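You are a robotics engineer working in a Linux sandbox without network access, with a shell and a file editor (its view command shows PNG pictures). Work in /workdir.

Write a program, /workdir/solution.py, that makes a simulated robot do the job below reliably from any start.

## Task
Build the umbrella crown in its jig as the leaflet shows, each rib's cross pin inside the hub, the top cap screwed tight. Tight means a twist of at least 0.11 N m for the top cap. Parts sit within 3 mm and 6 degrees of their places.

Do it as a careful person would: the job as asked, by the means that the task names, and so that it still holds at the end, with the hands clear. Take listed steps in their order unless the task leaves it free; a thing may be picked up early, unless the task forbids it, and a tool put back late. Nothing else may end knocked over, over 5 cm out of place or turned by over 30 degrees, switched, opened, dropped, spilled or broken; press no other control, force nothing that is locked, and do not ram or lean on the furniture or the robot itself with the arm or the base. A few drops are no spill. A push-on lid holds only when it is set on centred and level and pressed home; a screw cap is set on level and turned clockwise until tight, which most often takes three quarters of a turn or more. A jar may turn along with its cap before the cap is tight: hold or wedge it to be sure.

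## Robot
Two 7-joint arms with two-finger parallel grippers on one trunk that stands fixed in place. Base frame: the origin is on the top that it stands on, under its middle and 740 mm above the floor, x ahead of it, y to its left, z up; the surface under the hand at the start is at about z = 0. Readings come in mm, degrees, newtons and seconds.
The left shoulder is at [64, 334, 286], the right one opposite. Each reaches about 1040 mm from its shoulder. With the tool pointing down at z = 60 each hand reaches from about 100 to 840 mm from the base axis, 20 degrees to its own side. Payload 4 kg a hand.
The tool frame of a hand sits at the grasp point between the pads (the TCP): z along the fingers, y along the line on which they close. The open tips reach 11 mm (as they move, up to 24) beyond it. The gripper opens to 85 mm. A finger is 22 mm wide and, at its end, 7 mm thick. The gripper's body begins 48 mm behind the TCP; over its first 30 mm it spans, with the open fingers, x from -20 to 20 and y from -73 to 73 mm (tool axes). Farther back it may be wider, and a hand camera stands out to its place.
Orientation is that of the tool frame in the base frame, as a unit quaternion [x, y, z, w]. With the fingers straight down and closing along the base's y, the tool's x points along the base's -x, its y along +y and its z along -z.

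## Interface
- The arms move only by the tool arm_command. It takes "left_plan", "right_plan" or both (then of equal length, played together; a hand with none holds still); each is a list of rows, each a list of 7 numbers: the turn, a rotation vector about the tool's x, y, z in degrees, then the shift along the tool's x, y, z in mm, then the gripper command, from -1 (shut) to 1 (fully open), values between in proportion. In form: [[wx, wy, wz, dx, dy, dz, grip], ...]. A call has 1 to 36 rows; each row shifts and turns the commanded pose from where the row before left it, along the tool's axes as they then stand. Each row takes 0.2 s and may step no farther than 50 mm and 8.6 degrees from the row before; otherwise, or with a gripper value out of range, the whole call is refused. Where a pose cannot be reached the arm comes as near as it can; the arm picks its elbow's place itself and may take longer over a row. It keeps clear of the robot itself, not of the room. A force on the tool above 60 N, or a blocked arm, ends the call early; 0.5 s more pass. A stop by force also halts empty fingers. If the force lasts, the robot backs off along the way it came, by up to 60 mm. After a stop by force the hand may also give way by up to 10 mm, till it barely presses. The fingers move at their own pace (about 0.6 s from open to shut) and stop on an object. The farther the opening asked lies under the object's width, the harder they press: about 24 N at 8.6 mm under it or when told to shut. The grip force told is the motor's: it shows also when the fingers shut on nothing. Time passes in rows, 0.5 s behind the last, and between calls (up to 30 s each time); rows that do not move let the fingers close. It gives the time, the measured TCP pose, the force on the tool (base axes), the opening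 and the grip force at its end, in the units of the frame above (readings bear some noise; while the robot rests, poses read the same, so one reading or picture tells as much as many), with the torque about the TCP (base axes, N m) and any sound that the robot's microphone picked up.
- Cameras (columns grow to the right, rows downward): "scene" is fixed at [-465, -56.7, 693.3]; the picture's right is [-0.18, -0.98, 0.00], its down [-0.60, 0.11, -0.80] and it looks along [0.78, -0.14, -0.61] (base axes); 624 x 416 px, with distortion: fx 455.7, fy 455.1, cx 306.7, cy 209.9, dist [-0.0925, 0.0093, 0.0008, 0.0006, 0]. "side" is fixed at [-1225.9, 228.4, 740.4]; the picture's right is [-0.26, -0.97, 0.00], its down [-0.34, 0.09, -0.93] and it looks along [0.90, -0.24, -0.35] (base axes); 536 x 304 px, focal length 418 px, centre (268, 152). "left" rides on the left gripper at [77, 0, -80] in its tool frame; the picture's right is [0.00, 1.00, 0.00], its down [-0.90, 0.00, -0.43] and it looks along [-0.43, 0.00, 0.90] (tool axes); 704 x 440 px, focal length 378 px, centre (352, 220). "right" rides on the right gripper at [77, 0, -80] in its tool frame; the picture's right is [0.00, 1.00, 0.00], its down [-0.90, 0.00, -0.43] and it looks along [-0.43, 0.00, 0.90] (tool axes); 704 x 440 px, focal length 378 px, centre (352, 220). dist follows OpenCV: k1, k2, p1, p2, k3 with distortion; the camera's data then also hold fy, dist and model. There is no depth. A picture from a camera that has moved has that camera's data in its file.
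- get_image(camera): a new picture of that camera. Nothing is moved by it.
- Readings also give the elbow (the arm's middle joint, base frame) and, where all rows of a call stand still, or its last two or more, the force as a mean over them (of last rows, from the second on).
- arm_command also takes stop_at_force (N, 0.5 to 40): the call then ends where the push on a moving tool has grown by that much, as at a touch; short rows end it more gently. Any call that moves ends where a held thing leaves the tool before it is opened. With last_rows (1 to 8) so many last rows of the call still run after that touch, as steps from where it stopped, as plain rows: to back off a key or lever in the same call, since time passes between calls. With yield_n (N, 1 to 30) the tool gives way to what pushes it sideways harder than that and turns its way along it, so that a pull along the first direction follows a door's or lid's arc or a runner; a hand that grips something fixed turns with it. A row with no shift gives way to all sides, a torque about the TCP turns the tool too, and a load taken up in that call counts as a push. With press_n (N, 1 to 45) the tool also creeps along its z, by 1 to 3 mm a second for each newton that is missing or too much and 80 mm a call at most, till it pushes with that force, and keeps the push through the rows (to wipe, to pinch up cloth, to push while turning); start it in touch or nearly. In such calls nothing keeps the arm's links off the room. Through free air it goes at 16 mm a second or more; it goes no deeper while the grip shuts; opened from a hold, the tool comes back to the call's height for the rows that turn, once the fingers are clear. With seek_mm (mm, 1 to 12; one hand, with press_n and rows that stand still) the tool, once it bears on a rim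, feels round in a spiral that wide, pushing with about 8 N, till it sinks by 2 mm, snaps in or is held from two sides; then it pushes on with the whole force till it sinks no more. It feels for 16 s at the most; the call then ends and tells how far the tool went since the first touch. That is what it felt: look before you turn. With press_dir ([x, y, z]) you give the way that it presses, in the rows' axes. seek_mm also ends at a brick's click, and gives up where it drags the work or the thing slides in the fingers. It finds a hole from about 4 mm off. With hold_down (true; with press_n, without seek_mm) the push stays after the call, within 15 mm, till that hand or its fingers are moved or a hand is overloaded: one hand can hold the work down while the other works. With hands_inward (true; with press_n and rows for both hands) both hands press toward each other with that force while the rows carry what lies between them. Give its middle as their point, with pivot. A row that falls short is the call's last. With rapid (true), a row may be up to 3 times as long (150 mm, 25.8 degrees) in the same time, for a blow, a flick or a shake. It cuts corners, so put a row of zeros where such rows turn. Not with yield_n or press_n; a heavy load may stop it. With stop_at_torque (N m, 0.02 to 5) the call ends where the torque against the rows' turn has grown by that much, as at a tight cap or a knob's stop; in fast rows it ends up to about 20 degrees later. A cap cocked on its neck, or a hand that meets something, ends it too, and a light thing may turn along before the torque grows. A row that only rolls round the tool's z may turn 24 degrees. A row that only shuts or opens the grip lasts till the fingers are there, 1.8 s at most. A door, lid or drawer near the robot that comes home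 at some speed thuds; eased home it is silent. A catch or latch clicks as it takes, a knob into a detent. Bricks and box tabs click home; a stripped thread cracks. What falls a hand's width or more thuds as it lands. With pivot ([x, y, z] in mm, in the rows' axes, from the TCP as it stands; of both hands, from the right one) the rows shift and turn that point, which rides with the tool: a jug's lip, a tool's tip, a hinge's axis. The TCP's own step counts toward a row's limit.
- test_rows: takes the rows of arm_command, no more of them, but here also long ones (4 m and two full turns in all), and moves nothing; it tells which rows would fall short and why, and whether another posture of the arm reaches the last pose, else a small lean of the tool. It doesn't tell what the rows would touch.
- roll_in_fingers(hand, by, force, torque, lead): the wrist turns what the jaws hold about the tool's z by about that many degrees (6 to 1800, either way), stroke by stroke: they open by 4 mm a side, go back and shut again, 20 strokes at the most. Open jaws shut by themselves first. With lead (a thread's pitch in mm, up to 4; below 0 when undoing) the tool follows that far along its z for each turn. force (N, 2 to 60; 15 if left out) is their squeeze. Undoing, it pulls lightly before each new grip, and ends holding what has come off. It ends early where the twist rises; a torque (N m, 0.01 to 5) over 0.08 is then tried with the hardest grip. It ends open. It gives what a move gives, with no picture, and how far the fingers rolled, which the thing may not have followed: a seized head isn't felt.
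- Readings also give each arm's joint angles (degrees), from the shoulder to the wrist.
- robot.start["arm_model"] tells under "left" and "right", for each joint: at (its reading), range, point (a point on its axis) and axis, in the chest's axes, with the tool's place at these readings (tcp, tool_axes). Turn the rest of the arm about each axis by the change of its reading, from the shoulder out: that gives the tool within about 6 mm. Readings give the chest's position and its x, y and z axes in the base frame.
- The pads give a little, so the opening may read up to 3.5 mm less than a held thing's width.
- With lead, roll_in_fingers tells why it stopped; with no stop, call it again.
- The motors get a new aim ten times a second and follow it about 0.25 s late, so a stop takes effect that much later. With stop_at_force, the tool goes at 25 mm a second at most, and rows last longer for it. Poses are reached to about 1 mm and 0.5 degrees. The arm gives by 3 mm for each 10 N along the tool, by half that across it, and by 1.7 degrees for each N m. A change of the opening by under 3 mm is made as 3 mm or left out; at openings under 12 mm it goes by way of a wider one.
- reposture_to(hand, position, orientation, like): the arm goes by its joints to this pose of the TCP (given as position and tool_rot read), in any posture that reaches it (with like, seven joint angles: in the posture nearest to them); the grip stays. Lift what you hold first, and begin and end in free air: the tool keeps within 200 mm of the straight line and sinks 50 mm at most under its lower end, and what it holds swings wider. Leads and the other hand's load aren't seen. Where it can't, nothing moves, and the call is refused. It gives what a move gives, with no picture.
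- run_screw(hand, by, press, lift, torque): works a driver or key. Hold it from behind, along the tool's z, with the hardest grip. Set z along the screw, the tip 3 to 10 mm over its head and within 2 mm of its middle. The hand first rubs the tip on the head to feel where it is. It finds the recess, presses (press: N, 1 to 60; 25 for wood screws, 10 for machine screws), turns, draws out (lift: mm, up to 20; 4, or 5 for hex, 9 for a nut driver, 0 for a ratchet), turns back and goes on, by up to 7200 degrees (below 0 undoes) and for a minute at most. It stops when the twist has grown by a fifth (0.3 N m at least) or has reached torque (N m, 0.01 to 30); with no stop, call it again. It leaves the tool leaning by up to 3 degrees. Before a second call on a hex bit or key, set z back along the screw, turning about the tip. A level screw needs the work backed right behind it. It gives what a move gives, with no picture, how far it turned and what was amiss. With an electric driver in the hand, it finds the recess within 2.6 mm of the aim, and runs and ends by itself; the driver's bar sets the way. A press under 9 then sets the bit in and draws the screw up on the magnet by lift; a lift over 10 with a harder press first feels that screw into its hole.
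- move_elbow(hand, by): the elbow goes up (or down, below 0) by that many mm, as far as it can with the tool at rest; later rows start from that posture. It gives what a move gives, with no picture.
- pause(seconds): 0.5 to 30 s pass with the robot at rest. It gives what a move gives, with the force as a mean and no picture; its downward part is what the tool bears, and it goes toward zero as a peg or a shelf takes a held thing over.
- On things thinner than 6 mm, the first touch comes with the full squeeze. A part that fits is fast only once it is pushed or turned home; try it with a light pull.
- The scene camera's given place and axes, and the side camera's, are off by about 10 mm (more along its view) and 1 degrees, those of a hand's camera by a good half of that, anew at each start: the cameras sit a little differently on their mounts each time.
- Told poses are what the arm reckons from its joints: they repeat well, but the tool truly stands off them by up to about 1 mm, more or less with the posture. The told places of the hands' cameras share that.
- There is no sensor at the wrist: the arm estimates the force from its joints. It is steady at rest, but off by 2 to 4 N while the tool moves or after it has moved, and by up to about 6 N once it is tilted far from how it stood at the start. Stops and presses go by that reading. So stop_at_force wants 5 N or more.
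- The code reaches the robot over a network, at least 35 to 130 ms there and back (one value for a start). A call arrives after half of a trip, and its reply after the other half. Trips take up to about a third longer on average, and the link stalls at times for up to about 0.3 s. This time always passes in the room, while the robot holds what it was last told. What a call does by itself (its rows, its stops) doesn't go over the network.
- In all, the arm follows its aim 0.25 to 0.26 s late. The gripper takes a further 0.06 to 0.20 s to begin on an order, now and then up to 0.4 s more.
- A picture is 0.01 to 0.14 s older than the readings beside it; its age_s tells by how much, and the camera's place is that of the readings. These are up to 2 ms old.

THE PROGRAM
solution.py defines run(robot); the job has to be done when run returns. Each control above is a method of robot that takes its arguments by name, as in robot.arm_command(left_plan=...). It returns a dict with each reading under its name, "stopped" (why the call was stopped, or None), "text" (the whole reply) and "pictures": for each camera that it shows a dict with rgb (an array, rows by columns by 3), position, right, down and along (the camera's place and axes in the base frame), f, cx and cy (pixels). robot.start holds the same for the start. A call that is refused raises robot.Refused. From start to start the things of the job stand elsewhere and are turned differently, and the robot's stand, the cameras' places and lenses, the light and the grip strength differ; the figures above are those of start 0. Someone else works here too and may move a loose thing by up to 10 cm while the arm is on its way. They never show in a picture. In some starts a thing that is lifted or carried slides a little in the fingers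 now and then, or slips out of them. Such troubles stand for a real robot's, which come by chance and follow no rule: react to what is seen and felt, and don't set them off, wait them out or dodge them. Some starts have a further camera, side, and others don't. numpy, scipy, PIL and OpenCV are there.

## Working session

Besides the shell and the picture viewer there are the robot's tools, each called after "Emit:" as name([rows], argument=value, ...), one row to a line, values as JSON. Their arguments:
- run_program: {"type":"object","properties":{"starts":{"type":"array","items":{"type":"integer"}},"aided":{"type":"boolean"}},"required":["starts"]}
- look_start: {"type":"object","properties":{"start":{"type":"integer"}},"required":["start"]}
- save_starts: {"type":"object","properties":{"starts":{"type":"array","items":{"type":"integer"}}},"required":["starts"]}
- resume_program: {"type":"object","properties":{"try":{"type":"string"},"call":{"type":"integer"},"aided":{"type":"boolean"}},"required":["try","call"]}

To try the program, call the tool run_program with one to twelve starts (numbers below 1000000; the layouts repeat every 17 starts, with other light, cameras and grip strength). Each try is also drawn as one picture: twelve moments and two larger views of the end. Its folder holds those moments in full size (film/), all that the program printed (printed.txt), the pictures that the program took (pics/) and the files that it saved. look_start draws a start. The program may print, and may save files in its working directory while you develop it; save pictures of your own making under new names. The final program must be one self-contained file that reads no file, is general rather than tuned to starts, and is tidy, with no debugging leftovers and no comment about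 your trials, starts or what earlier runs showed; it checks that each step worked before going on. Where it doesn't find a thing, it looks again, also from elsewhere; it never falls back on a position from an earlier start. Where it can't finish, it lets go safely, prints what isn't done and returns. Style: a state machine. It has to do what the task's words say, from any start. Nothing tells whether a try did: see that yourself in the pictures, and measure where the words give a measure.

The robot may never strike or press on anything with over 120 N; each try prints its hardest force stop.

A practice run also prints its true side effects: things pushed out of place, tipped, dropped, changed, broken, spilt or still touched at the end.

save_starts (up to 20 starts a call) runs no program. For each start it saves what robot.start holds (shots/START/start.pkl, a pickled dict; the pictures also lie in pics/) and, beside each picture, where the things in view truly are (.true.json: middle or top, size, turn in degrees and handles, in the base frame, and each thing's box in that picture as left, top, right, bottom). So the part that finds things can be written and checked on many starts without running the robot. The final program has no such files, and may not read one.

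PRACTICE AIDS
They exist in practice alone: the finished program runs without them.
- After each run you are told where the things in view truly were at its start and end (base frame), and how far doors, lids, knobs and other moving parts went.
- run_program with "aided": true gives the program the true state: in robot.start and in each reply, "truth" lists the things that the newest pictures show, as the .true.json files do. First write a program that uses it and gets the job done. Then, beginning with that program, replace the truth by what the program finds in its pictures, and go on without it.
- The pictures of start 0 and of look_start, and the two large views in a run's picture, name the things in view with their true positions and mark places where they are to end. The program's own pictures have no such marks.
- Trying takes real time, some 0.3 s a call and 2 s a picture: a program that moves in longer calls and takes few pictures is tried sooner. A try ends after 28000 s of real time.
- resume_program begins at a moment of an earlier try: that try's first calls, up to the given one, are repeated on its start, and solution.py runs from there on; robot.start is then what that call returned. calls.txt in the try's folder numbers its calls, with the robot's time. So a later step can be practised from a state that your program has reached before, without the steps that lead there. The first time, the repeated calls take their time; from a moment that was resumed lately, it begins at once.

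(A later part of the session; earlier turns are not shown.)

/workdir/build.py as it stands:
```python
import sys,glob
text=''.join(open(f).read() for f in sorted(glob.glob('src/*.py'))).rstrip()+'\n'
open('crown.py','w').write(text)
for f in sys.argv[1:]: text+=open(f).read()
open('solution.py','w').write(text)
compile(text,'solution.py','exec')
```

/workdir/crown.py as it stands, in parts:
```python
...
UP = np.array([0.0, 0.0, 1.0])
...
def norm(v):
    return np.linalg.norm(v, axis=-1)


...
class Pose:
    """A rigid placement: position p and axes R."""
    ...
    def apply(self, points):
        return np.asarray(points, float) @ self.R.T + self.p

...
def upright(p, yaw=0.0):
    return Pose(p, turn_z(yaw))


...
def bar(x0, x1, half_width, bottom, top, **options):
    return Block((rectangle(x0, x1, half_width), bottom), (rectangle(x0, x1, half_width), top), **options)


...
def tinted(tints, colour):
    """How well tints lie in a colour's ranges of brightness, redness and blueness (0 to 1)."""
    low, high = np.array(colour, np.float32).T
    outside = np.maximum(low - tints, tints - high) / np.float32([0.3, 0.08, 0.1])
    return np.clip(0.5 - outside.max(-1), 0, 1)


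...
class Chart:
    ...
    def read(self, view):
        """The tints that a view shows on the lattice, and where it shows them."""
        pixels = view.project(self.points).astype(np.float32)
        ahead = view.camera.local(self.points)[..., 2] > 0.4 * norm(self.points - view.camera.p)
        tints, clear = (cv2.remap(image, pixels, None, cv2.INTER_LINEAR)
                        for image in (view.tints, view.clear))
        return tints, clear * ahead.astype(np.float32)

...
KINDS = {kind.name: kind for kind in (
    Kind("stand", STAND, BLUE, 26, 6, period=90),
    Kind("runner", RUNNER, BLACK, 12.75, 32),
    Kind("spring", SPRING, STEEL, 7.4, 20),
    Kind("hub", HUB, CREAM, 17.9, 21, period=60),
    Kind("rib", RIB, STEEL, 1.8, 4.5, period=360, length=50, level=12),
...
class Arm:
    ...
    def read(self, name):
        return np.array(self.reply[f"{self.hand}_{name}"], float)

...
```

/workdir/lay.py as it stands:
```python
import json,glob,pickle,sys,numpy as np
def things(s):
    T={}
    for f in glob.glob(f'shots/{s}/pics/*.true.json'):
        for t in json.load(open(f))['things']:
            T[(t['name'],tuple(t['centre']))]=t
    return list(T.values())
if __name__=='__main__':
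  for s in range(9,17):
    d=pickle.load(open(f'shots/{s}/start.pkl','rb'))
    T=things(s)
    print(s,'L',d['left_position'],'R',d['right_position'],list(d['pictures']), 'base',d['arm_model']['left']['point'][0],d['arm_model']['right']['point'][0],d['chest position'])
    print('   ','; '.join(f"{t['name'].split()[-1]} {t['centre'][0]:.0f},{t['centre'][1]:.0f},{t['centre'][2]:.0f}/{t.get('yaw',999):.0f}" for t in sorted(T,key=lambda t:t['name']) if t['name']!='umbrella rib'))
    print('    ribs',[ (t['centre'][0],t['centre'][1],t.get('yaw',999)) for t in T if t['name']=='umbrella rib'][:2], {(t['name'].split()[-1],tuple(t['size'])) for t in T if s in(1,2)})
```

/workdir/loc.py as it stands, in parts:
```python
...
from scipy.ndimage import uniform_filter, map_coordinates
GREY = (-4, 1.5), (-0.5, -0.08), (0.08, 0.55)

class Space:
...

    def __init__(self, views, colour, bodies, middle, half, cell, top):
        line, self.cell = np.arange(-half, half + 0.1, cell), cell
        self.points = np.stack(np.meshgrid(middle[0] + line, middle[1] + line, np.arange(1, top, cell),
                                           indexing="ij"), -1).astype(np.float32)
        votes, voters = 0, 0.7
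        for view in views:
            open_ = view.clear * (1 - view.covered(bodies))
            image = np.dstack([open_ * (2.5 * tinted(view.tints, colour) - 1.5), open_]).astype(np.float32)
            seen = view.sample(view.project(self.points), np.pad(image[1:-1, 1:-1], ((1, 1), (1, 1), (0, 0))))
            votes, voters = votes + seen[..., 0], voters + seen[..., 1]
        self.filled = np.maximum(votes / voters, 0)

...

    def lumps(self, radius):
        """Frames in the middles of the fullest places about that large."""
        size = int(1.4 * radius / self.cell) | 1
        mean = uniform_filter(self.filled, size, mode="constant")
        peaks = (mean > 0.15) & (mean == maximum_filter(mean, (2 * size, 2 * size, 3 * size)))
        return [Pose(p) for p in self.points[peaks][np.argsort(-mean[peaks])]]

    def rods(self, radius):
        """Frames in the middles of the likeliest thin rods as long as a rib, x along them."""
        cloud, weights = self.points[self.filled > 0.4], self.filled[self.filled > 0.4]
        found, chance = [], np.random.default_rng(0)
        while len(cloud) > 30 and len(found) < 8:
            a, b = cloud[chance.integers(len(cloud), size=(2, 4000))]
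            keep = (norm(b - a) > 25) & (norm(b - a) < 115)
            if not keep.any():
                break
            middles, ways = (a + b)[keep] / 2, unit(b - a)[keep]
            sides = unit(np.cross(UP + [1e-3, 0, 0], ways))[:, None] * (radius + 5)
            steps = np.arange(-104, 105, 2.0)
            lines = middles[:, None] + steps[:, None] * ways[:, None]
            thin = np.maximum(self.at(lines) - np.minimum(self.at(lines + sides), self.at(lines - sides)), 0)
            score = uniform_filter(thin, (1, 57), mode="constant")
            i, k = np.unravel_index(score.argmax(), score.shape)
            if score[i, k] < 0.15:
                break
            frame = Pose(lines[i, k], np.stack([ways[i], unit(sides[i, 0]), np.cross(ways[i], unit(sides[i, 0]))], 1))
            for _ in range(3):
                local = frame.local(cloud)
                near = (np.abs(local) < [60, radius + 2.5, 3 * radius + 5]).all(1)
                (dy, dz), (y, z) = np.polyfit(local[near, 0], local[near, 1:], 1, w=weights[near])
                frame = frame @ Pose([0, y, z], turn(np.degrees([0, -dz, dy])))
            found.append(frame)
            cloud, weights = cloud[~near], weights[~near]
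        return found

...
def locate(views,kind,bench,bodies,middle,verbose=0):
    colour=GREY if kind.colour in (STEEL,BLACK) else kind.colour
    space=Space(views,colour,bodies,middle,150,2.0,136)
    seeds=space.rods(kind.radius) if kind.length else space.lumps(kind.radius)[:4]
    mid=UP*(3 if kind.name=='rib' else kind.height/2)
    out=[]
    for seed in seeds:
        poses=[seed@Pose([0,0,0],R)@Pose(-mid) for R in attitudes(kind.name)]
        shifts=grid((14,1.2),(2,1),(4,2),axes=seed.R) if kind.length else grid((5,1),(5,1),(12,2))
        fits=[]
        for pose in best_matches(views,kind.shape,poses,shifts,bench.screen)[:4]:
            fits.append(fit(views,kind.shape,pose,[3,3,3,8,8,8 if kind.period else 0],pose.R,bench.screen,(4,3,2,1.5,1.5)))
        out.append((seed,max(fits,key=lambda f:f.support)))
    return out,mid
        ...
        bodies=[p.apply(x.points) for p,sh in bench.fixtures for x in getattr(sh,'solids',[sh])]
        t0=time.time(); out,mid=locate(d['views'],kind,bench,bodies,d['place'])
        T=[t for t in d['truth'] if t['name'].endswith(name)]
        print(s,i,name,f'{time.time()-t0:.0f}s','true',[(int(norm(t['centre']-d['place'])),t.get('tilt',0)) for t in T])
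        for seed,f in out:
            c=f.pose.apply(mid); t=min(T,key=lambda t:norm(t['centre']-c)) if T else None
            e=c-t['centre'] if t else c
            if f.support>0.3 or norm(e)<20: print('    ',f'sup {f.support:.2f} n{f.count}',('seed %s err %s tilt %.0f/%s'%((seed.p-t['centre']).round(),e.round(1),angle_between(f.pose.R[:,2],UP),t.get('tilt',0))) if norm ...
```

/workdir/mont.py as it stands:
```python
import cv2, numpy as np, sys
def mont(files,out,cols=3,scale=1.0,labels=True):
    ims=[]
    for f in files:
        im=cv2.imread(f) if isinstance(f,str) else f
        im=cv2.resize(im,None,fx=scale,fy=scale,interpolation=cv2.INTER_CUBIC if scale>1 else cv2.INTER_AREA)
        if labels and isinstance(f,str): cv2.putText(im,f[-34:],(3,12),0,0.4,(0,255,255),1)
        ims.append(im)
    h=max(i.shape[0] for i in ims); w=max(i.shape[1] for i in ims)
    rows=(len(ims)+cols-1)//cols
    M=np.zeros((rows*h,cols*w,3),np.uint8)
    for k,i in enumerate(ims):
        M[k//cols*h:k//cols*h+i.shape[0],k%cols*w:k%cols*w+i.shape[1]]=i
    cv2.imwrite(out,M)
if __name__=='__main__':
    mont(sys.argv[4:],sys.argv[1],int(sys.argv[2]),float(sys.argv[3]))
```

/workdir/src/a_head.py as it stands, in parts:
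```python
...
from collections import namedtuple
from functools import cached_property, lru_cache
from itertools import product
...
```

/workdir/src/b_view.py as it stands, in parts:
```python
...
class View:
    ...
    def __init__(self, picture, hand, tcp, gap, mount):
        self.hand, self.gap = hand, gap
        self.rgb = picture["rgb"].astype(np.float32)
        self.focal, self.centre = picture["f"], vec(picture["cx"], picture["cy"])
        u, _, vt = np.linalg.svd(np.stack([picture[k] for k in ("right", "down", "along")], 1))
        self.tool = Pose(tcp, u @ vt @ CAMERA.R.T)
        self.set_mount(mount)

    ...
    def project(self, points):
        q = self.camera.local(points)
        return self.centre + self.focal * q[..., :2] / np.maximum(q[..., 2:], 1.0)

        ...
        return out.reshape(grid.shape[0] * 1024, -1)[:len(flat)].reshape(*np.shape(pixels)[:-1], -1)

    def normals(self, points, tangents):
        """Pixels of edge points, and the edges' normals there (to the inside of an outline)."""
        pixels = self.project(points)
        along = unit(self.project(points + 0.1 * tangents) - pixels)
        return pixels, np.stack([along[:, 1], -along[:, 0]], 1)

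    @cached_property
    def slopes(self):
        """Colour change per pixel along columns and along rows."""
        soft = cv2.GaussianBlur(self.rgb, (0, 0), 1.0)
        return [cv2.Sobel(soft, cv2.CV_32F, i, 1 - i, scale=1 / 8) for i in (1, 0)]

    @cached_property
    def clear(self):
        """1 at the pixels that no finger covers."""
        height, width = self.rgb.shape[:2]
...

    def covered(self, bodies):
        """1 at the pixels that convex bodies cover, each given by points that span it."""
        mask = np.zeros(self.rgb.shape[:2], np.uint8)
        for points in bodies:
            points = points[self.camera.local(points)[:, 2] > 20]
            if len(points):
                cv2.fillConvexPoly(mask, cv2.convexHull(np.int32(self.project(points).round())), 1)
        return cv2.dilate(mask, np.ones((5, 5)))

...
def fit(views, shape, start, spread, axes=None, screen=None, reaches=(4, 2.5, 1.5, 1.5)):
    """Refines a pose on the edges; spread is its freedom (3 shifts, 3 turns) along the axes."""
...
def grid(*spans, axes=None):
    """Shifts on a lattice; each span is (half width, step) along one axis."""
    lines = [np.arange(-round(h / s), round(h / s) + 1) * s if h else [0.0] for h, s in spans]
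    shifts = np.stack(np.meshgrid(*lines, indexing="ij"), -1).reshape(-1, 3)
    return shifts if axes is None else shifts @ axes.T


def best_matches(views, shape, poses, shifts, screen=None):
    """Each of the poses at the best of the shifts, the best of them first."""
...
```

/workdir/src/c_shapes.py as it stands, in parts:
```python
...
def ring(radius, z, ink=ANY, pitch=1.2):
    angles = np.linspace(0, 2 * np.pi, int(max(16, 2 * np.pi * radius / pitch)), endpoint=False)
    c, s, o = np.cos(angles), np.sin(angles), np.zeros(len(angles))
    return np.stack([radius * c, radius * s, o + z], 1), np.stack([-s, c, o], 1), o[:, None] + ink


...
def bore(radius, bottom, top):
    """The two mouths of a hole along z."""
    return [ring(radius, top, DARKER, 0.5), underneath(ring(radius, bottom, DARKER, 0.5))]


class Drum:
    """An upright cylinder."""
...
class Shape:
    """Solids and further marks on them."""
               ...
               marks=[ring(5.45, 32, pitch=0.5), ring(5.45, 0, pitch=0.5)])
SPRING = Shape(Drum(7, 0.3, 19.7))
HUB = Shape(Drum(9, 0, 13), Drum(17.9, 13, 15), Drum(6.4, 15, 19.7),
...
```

View /workdir/v/a.png

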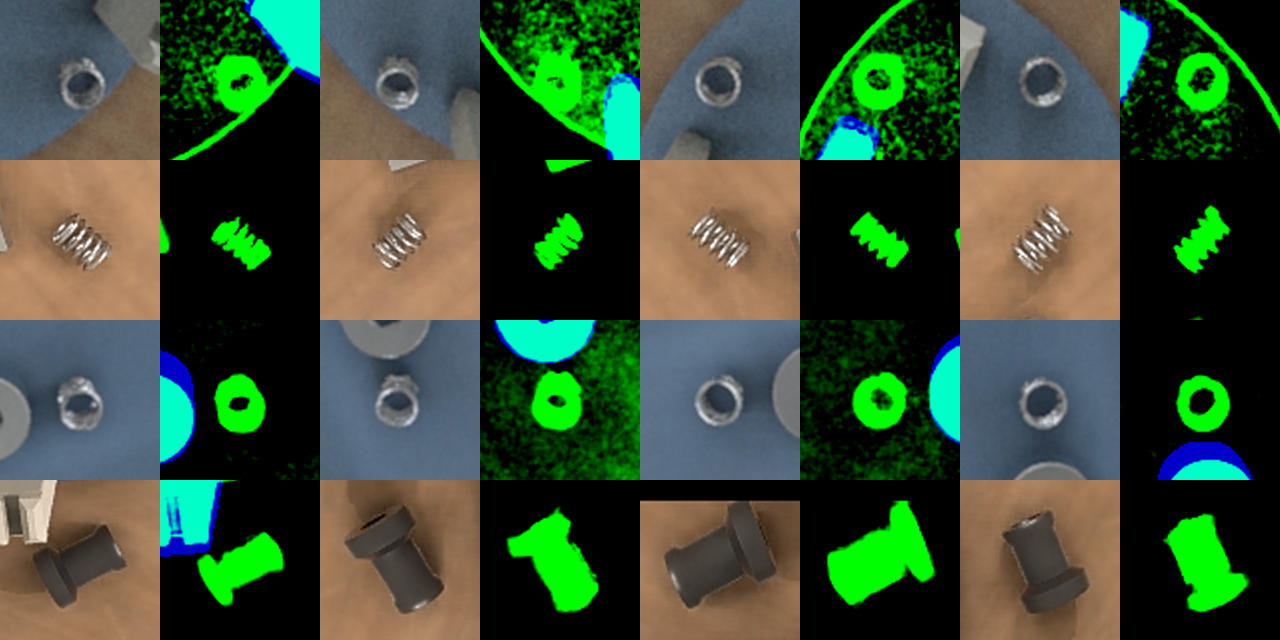

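```bash
cd /workdir && python3 - <<'E'
def sub(f,a,b,n=1):
    s=open(f).read(); assert a in s,(f,a); open(f,'w').write(s.replace(a,b,n))
sub('src/b_view.py','''cv2.fillConvexPoly(mask, cv2.convexHull(np.int32(self.project(points).round())), 1)
        return cv2.dilate(mask, np.ones((5, 5)))''','''cv2.fillConvexPoly(mask, cv2.convexHull(np.int32(8 * self.project(points))), 1, shift=3)
        return mask''')
sub('src/c_shapes.py','SPRING = Shape(Drum(7, 0.3, 19.7))','SPRING = Shape(Drum(7, 0.3, 19.7), marks=bore(5.1, 0.3, 19.7))')
sub('src/c_shapes.py','''    @cached_property
    def points(self):''','''    def bodies(self, pose):
        return [pose.apply(solid.points) for solid in self.solids]

    @cached_property
    def points(self):''')
f='loc.py'
s=open(f).read()
s=s.replace('GREY = (-4, 1.5), (-0.5, -0.08), (0.08, 0.55)','GREY = (-4, 1.5), (-0.43, -0.08), (0.08, 0.55)')
s=s.replace('''        votes, voters = 0, 0.7
        for view in views:
            open_ = view.clear * (1 - view.covered(bodies))
            image = np.dstack([open_ * (2.5 * tinted(view.tints, colour) - 1.5), open_]).astype(np.float32)
''','''        self.masks = [(view, tinted(view.tints, colour),
                       view.clear * (1 - cv2.dilate(view.covered(bodies), np.ones((5, 5))))) for view in views]
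        votes, voters = 0, 0.7
        for view, hit, free in self.masks:
            image = np.dstack([free * (2.5 * hit - 1.5), free]).astype(np.float32)
''')
a=s.index('    def lumps'); b=s.index('    def rods')
s=s[:a]+'''    def agreement(self, shape, pose):
        """How well the shape's outline and the patches of the colour cover each other (0 to 1)."""
        both, either = 0, 200
        for view, hit, free in self.masks:
            inside = view.covered(shape.bodies(pose))
            both += (inside * hit * free).sum()
            either += (np.maximum(inside, hit * cv2.dilate(inside, np.ones((11, 11)))) * free).sum()
        return both / either

    def lumps(self, radius, allowed):
        """Frames in the middles of the fullest lone places about that large."""
        size = int(1.4 * radius / self.cell) | 1
        mean = uniform_filter(self.filled, size, mode="constant")
        score = (mean - uniform_filter(mean, (3 * size, 3 * size, 1), mode="constant")) * allowed(self.points)
        found = []
        while len(found) < 4 and score.max() > max(0.1, 0.4 * found[0][0] if found else 0):
            place = self.points.reshape(-1, 3)[score.argmax()]
            found.append((score.max(), Pose(place)))
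            score[(np.abs(self.points - place) < [2 * radius, 2 * radius, 40]).all(-1)] = 0
        return [frame for _, frame in found]

'''+s[b:]
s=s.replace("space.lumps(kind.radius)[:4]","space.lumps(kind.radius,lambda p:(p[...,2]<30)|(norm(p[...,:2]-bench.jig.p[:2])<110))")
s=s.replace('''        for pose in best_matches(views,kind.shape,poses,shifts,bench.screen)[:4]:
''','''        matches=best_matches(views,kind.shape,poses,shifts,bench.screen)
        for pose in [p for p in matches if p.R[2,2]>0][:3]+[p for p in matches if p.R[2,2]<=0][:2]:
''')
s=s.replace("out.append((seed,max(fits,key=lambda f:f.support)))","""fits=[(f,space.agreement(kind.shape,f.pose),f.pose.apply(kind.shape.points)[:,2].min()) for f in fits]
        out.append((seed,*max(fits,key=lambda f:f[0].support+f[1]+0.2*np.log(f[0].count+1)+0.1*min(0,f[2]+1.5))))""")
s=s.replace("for seed,f in out:","for seed,f,agree,low in out:").replace("f'sup {f.support:.2f} n{f.count}'","f'sup {f.support:.2f} ag {agree:.2f} n{f.count} low {low:.0f}'").replace("if f.support>0.3 or norm(e)<20","if f.support+agree>0.75 or norm(e)<20")
s=s.replace("        t0=time.time();","""        rim=bench.jig.apply(ring(112,12,pitch=12)[0]); bodies+=[np.array([a,b,a-12*UP,b-12*UP]) for a,b in zip(rim,np.roll(rim,1,0))]
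        for t in d['truth']:
            k=t['name'].split()[-1]
            if k in KINDS and k!=name and k!='rib' and t['name']!='rib rest':
                bodies+=KINDS[k].shape.bodies(upright([*t['centre'][:2],t['foot_top_z'][0]],t['yaw'])) if not t.get('tilt') else [t['centre']+grid((16,16),(16,16),(10,10))]
        t0=time.time();""")
open(f,'w').write(s)
E
python3 build.py; python3 loc.py runner,spring,hub,plate,washer,cap,shaft 6,13 > v/o1 2>&1 & python3 loc.py runner,spring,hub,plate,washer,cap,shaft 14,15 > v/o2 2>&1; wait; cat v/o1 v/o2
```

```text
6 0 shaft 19s true [(57, 90)]
     sup 0.70 ag 0.73 n1653 low 13 seed [1. 0. 1.] err [ 0.  -1.1  0.9] tilt 91/90
     sup 0.47 ag 0.48 n948 low 11 FALSE [208. -10.  21.]
     sup 0.54 ag 0.54 n1017 low 4 FALSE [216.  19.  11.]
     sup 0.51 ag 0.49 n1039 low 6 FALSE [216.  23.  16.]
     sup 0.39 ag 0.49 n955 low 20 FALSE [210.  -5.  28.]
     sup 0.40 ag 0.41 n784 low 0 FALSE [186. -34.  22.]
     sup 0.44 ag 0.48 n920 low -19 FALSE [211.  17.  14.]
6 1 runner 7s true [(172, 82)]
     sup 0.70 ag 0.76 n774 low 1 seed [-5. 10. 14.] err [ 1.2 -0.2  1.2] tilt 82/82
     sup 0.51 ag 0.52 n428 low 4 FALSE [511. 326.  20.]
6 2 spring 8s true [(33, 0)]
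     sup 1.00 ag 0.58 n30 low -1 FALSE [509. 330.   7.]
     sup 0.40 ag 0.35 n328 low 10 FALSE [300. 111.  17.]
6 3 hub 14s true [(96, 0)]
     sup 0.63 ag 0.74 n1602 low 13 seed [ 2. -2.  7.] err [ 1.1 -0.2  2.1] tilt 1/0
     sup 0.31 ag 0.56 n802 low 40 FALSE [299. 212.  56.]
6 10 plate 5s true [(22, 0)]
     sup 0.76 ag 0.90 n960 low 1 seed [ 0. -1. 10.] err [0.9 0.3 1.2] tilt 2/0
6 11 washer 4s true [(6, 180)]
     sup 0.91 ag 0.82 n509 low -0 seed [-0. -1.  6.] err [0.3 0.3 0.5] tilt 5/180
6 12 cap 5s true [(25, 0)]
     sup 0.67 ag 0.84 n755 low -1 seed [1. 1. 0.] err [ 0.8  0.6 -0.6] tilt 1/0
13 0 shaft 17s true [(55, 90)]
     sup 0.47 ag 0.63 n1712 low 11 seed [-1.  2.  2.] err [1.1 0.6 2.9] tilt 86/90
     sup 0.46 ag 0.31 n816 low 40 FALSE [455. 252.  84.]
     sup 0.34 ag 0.52 n1711 low 14 seed [  5. -10.  17.] err [ 0.2 -1.8 16.9] tilt 106/90
13 1 runner 19s true [(27, 0)]
     sup 0.69 ag 0.71 n753 low 0 seed [ 1. -1. 13.] err [0.4 0.3 0.6] tilt 3/0
     sup 0.51 ag 0.68 n371 low -1 FALSE [515. 306.  15.]
13 2 hub 6s true [(89, 59)]
     sup 0.58 ag 0.87 n1633 low 2 seed [-5. -1. -1.] err [-0.1  0.1  2.3] tilt 59/59
13 9 plate 4s true [(79, 180)]
     sup 0.91 ag 0.91 n573 low 1 seed [ 3. -3. 16.] err [0.  0.  0.7] tilt 179/180
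13 10 washer 3s true [(26, 0)]
     sup 0.91 ag 0.80 n507 low 12 seed [ 0. -1.  6.] err [ 0.1 -0.   0.5] tilt 1/0
14 0 shaft 15s true [(67, 85)]
     sup 0.75 ag 0.62 n1565 low 2 seed [3. 6. 4.] err [-0.2 -1.7  0.2] tilt 86/85
14 1 runner 18s true [(62, 82)]
     sup 0.53 ag 0.78 n1191 low 1 seed [-3.  4.  2.] err [0.3 0.4 1.3] tilt 82/82
14 2 spring 9s true [(38, 90)]
     sup 0.35 ag 0.37 n602 low -8 seed [0. 5. 4.] err [ 1.7  0.5 -6.6] tilt 99/90
14 3 hub 1s true [(335, 0)]
14 9 plate 11s true [(121, 180)]
     sup 0.83 ag 0.85 n523 low 12 seed [-2.  0.  6.] err [ 0.7  0.7 -0.1] tilt 179/180
     sup 0.21 ag 0.63 n753 low 41 FALSE [377. 216.  50.]
14 10 cap 14s true [(194, 0)]
     sup 0.34 ag 0.47 n415 low 35 FALSE [279. 108.  50.]
15 0 runner 8s true [(70, 82)]
     sup 0.70 ag 0.79 n997 low 1 seed [-4.  0.  6.] err [-0.3 -0.1  1.8] tilt 85/82
     sup 0.39 ag 0.37 n681 low 19 FALSE [514. 272.  39.]
15 1 spring 9s true [(37, 0)]
15 2 hub 6s true [(40, 0)]
     sup 0.62 ag 0.79 n2002 low 13 seed [ 1. -0.  9.] err [ 0.7 -0.   1.5] tilt 1/0
15 9 plate 1s true [(25, 0)]
     sup 0.76 ag 0.78 n245 low -1 seed [ 7. -7. 24.] err [ 0.1  0.3 -1.2] tilt 1/0
15 10 washer 3s true [(16, 146)]
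     sup 0.85 ag 0.81 n475 low 1 seed [-0.  3.  0.] err [ 0.6 -0.4  0.8] tilt 34/146
15 11 cap 8s true [(28, 0)]
     sup 0.67 ag 0.84 n729 low -1 seed [ 0.  0. 10.] err [ 0.6 -0.2 -0.4] tilt 1/0
     sup 0.41 ag 0.67 n449 low 3 FALSE [534. 273.  17.]
```

```bash
cd /workdir && python3 - <<'E'
def sub(f,a,b,n=1):
    s=open(f).read(); assert a in s,(f,a); open(f,'w').write(s.replace(a,b,n))
sub('src/b_view.py','''    def covered(''','''    def painted(self, mask):
        """The same view, showing a mask in place of the picture."""
        view = copy(self)
        view.rgb = cv2.merge([np.float32(60 * cv2.GaussianBlur(mask, (0, 0), 1.2))] * 3)
        view.__dict__.pop("slopes", None)
        return view

    def covered(''')
sub('src/a_head.py','from functools','from copy import copy\nfrom functools')
f='loc.py'
s=open(f).read()
s=s.replace("def __init__(self, views, colour, bodies, middle, half, cell, top):","def __init__(self, views, colour, bodies, middle, half, cell, top, mend=1):")
s=s.replace("(view, tinted(view.tints, colour),","(view, cv2.morphologyEx(tinted(view.tints, colour), cv2.MORPH_CLOSE, cv2.getStructuringElement(cv2.MORPH_ELLIPSE,(mend,mend))),")
s=s.replace("middle,150,2.0,136)","middle,150,2.0,136,1 if kind.length else 13)\n    shape=kind.shape\n    if kind.name=='spring': views=[v.painted(h) for v,h,_ in space.masks]; shape=Shape(Drum(7.3,0,20))")
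s=s.replace("best_matches(views,kind.shape","best_matches(views,shape").replace("fit(views,kind.shape","fit(views,shape")
s=s.replace("        rim=bench","        bodies.append(bench.fixtures[1][0].apply(bar(-15,200,232,0,40,pitch=50).points))\n        rim=bench")
open(f,'w').write(s)
E
python3 build.py; python3 loc.py spring,runner,cap 6,14,15 > v/o1 2>&1 & python3 loc.py rib 6,13 > v/o2 2>&1; wait; cat v/o1 v/o2
```

```text
6 1 runner 5s true [(172, 82)]
     sup 0.70 ag 0.82 n775 low 1 seed [-5. 10.  8.] err [ 1.2 -0.2  1.4] tilt 83/82
6 2 spring 7s true [(33, 0)]
     sup 0.47 ag 0.73 n352 low 13 seed [  1.   1. -13.] err [ 0.3 -0.2  1.5] tilt 2/0
     sup 0.46 ag 0.72 n351 low 17 seed [ 1. -1. 27.] err [ 0.4 -0.3  4.9] tilt 1/0
     sup 0.48 ag 0.39 n179 low 4 FALSE [269.  78.  13.]
     sup 0.38 ag 0.51 n209 low 7 FALSE [293. 108.  15.]
6 12 cap 11s true [(25, 0)]
     sup 0.67 ag 0.84 n755 low -1 seed [1. 1. 0.] err [ 0.8  0.6 -0.6] tilt 1/0
     sup 0.42 ag 0.50 n560 low -1 FALSE [258. 143.  15.]
     sup 0.35 ag 0.42 n380 low 32 FALSE [290. 131.  48.]
14 1 runner 16s true [(62, 82)]
     sup 0.54 ag 0.81 n1188 low 0 seed [ 3. -2.  4.] err [0.3 0.5 1. ] tilt 82/82
14 2 spring 5s true [(38, 90)]
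     sup 0.30 ag 0.63 n356 low 3 seed [ 0. -3.  2.] err [1.  0.9 7.5] tilt 28/90
14 10 cap 13s true [(194, 0)]
     sup 0.34 ag 0.48 n415 low 35 FALSE [279. 108.  50.]
15 0 runner 4s true [(70, 82)]
     sup 0.70 ag 0.81 n999 low 1 seed [-6.  0.  6.] err [-0.3 -0.1  1.9] tilt 85/82
15 1 spring 6s true [(37, 0)]
     sup 0.70 ag 0.81 n353 low 15 seed [ 1. -1. 15.] err [ 0.6 -0.5  2.7] tilt 1/0
15 11 cap 7s true [(28, 0)]
     sup 0.67 ag 0.84 n729 low -1 seed [ 0.  0. 10.] err [ 0.6 -0.2 -0.4] tilt 1/0
6 4 rib 14s true [(42, 0), (63, 0), (90, 0), (118, 0), (20, 96), (177, 0)]
     sup 0.59 ag 0.79 n1012 low 2 seed [-1. -0.  1.] err [ 0.3 -1.   2.7] tilt 88/96
     sup 0.78 ag 0.75 n979 low 13 seed [ 1. -1.  3.] err [ 1.2 -0.7  1.1] tilt 1/0
     sup 0.83 ag 0.81 n971 low 13 seed [-1. -0.  2.] err [ 0.6 -0.6  1.4] tilt 5/0
     sup 0.57 ag 0.78 n923 low 17 FALSE [264.  81.  21.]
     sup 0.83 ag 0.77 n694 low 14 seed [-3.  0.  2.] err [ 1.  -0.6  2.5] tilt 22/0
     sup 0.81 ag 0.80 n712 low 14 seed [-2. -1.  1.] err [ 0.8 -0.6  2.3] tilt 15/0
     sup 0.83 ag 0.77 n663 low 13 seed [-0. -2. -2.] err [ 1.  -0.8  2.2] tilt 23/0
     sup 0.59 ag 0.64 n719 low 2 seed [-3.  1.  5.] err [ 1.3  1.9 10.7] tilt 28/0
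6 6 rib 13s true [(141, 0), (66, 94), (200, 0), (30, 0), (129, 96), (290, 0)]
     sup 0.64 ag 0.86 n838 low 2 seed [-1.  0.  4.] err [ 0.5 -0.5  2.7] tilt 80/94
     sup 0.54 ag 0.64 n712 low 3 seed [0. 0. 5.] err [1.  0.2 3.2] tilt 98/96
     sup 0.53 ag 0.77 n768 low 17 FALSE [264.  80.  20.]
     sup 0.83 ag 0.82 n990 low 14 seed [ 0. -0.  3.] err [ 1.2 -0.5  1.8] tilt 1/0
     sup 0.74 ag 0.66 n640 low 13 seed [-0. -1.  2.] err [1.  0.1 4.8] tilt 28/0
     sup 0.40 ag 0.57 n607 low -9 seed [-2.  2.  4.] err [-11.2  -1.5  -1.6] tilt 117/0
     sup 0.55 ag 0.64 n712 low 3 seed [ 5.  6. 17.] err [1.  0.5 3.7] tilt 99/96
     sup 0.72 ag 0.66 n640 low 16 seed [-0.  1.  2.] err [2.2 0.  5.1] tilt 28/0
6 8 rib 12s true [(109, 0), (80, 94), (113, 90), (43, 0), (91, 95), (87, 9)]
     sup 0.57 ag 0.74 n1009 low 17 FALSE [265.  80.  21.]
     sup 0.60 ag 0.80 n825 low 2 seed [9. 0. 5.] err [ 2.1 -0.2  2.2] tilt 83/90
     sup 0.51 ag 0.65 n757 low 3 seed [ 3. -1.  3.] err [ 1.2 -1.2  2.9] tilt 68/95
     sup 0.82 ag 0.80 n1013 low 13 seed [-0. -0.  3.] err [ 1.2 -0.3  1.3] tilt 3/0
     sup 0.56 ag 0.74 n1008 low 18 FALSE [265.  80.  22.]
     sup 0.57 ag 0.85 n829 low 2 seed [-0. -0.  3.] err [ 0.7 -0.3  2.9] tilt 90/94
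     sup 0.85 ag 0.77 n888 low 2 seed [ 1. -2.  3.] err [ 0.4 -0.1  1.3] tilt 7/9
     sup 0.76 ag 0.69 n670 low 11 seed [-1. -1.  1.] err [ 2.  -1.2  2. ] tilt 20/0
13 4 rib 12s true [(44, 89), (67, 0), (209, 0), (234, 0), (261, 0), (287, 0)]
     sup 0.58 ag 0.76 n886 low 18 FALSE [362. 128.  22.]
     sup 0.40 ag 0.71 n917 low 17 seed [-1.  1.  1.] err [1.5 0.4 6.1] tilt 88/0
     sup 0.57 ag 0.83 n1006 low 13 seed [-0. -0.  3.] err [-0.2 -0.3  3.5] tilt 86/89
     sup 0.57 ag 0.75 n871 low 17 FALSE [357. 136.  22.]
     sup 0.56 ag 0.76 n898 low 19 FALSE [363. 125.  22.]
     sup 0.38 ag 0.70 n916 low 16 seed [-0.  2. 16.] err [1.3 0.2 5.5] tilt 82/0
     sup 0.57 ag 0.83 n1006 low 13 seed [-4.  1.  2.] err [-0.3 -0.3  3.6] tilt 86/89
     sup 0.56 ag 0.82 n962 low 10 seed [-2.  1.  6.] err [ 0.8 -0.8  3.2] tilt 86/89
13 6 rib 12s true [(96, 89), (132, 0), (53, 90), (31, 11), (146, 0), (175, 0)]
     sup 0.70 ag 0.78 n731 low 12 seed [0. 1. 3.] err [-0.6 -0.6  1.3] tilt 22/0
     sup 0.65 ag 0.81 n893 low 2 seed [-1. -0.  7.] err [ 0.3 -0.4  2.4] tilt 91/90
     sup 0.44 ag 0.73 n1019 low 0 seed [-1. -0.  6.] err [0.7 0.6 4.7] tilt 79/11
     sup 0.55 ag 0.68 n621 low 12 seed [-2. -2.  8.] err [ 0.1 -1.   4.1] tilt 106/89
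     sup 0.59 ag 0.68 n615 low 13 seed [ 1. -0.  1.] err [ 0.1 -0.7  3. ] tilt 105/89
13 8 rib 12s true [(70, 89), (33, 0), (108, 90), (113, 9), (93, 82), (124, 175)]
     sup 0.52 ag 0.73 n791 low 17 FALSE [362. 126.  22.]
     sup 0.75 ag 0.74 n1026 low 13 seed [-1.  1.  1.] err [0.8 0.2 0.8] tilt 1/0
     sup 0.63 ag 0.83 n884 low 12 seed [-0. -1.  2.] err [-0.5 -0.8  1.8] tilt 93/89
     sup 0.42 ag 0.65 n788 low 3 FALSE [361. 133.   7.]
     sup 0.55 ag 0.72 n645 low 1 seed [-2.  1.  6.] err [-0.8 -0.1  3.4] tilt 76/90
     sup 0.63 ag 0.73 n637 low 4 seed [ 1. -1.  2.] err [-0.3 -0.5  0.7] tilt 78/82
     sup 0.56 ag 0.63 n728 low 3 seed [-0. -1.  4.] err [ 0.  -0.4  2.2] tilt 12/9
     sup 0.54 ag 0.72 n763 low 19 FALSE [362. 126.  23.]
```

```bash
cd /workdir && ls && wc -l src/*.py loc.py tools.py dev/*.py
```

```text
an1.py
build.py
cam.py
crown.py
dev
fitjig.py
lay.py
lg.sh
loc.py
meas.py
mkres.py
mont.py
ortho.py
pics
runs
shots
solution.py
src
start0
t1.py
tools.py
v
   112 src/a_head.py
   244 src/b_view.py
   264 src/c_shapes.py
   250 src/d_find.py
   180 src/e_arm.py
   121 src/f_plan.py
    99 src/g_move.py
   294 src/h_job.py
   120 loc.py
    99 tools.py
    61 dev/arm0.py
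    46 dev/base0.py
    45 dev/eng0.py
    57 dev/exp.py
    17 dev/o_cal.py
    17 dev/o_chart.py
    23 dev/o_col.py
    33 dev/o_dims.py
    14 dev/o_find.py
     7 dev/o_wall.py
    12 dev/t_part.py
    34 dev/t_survey.py
     6 dev/t_x.py
    78 dev/wrap.py
  2233 total
```

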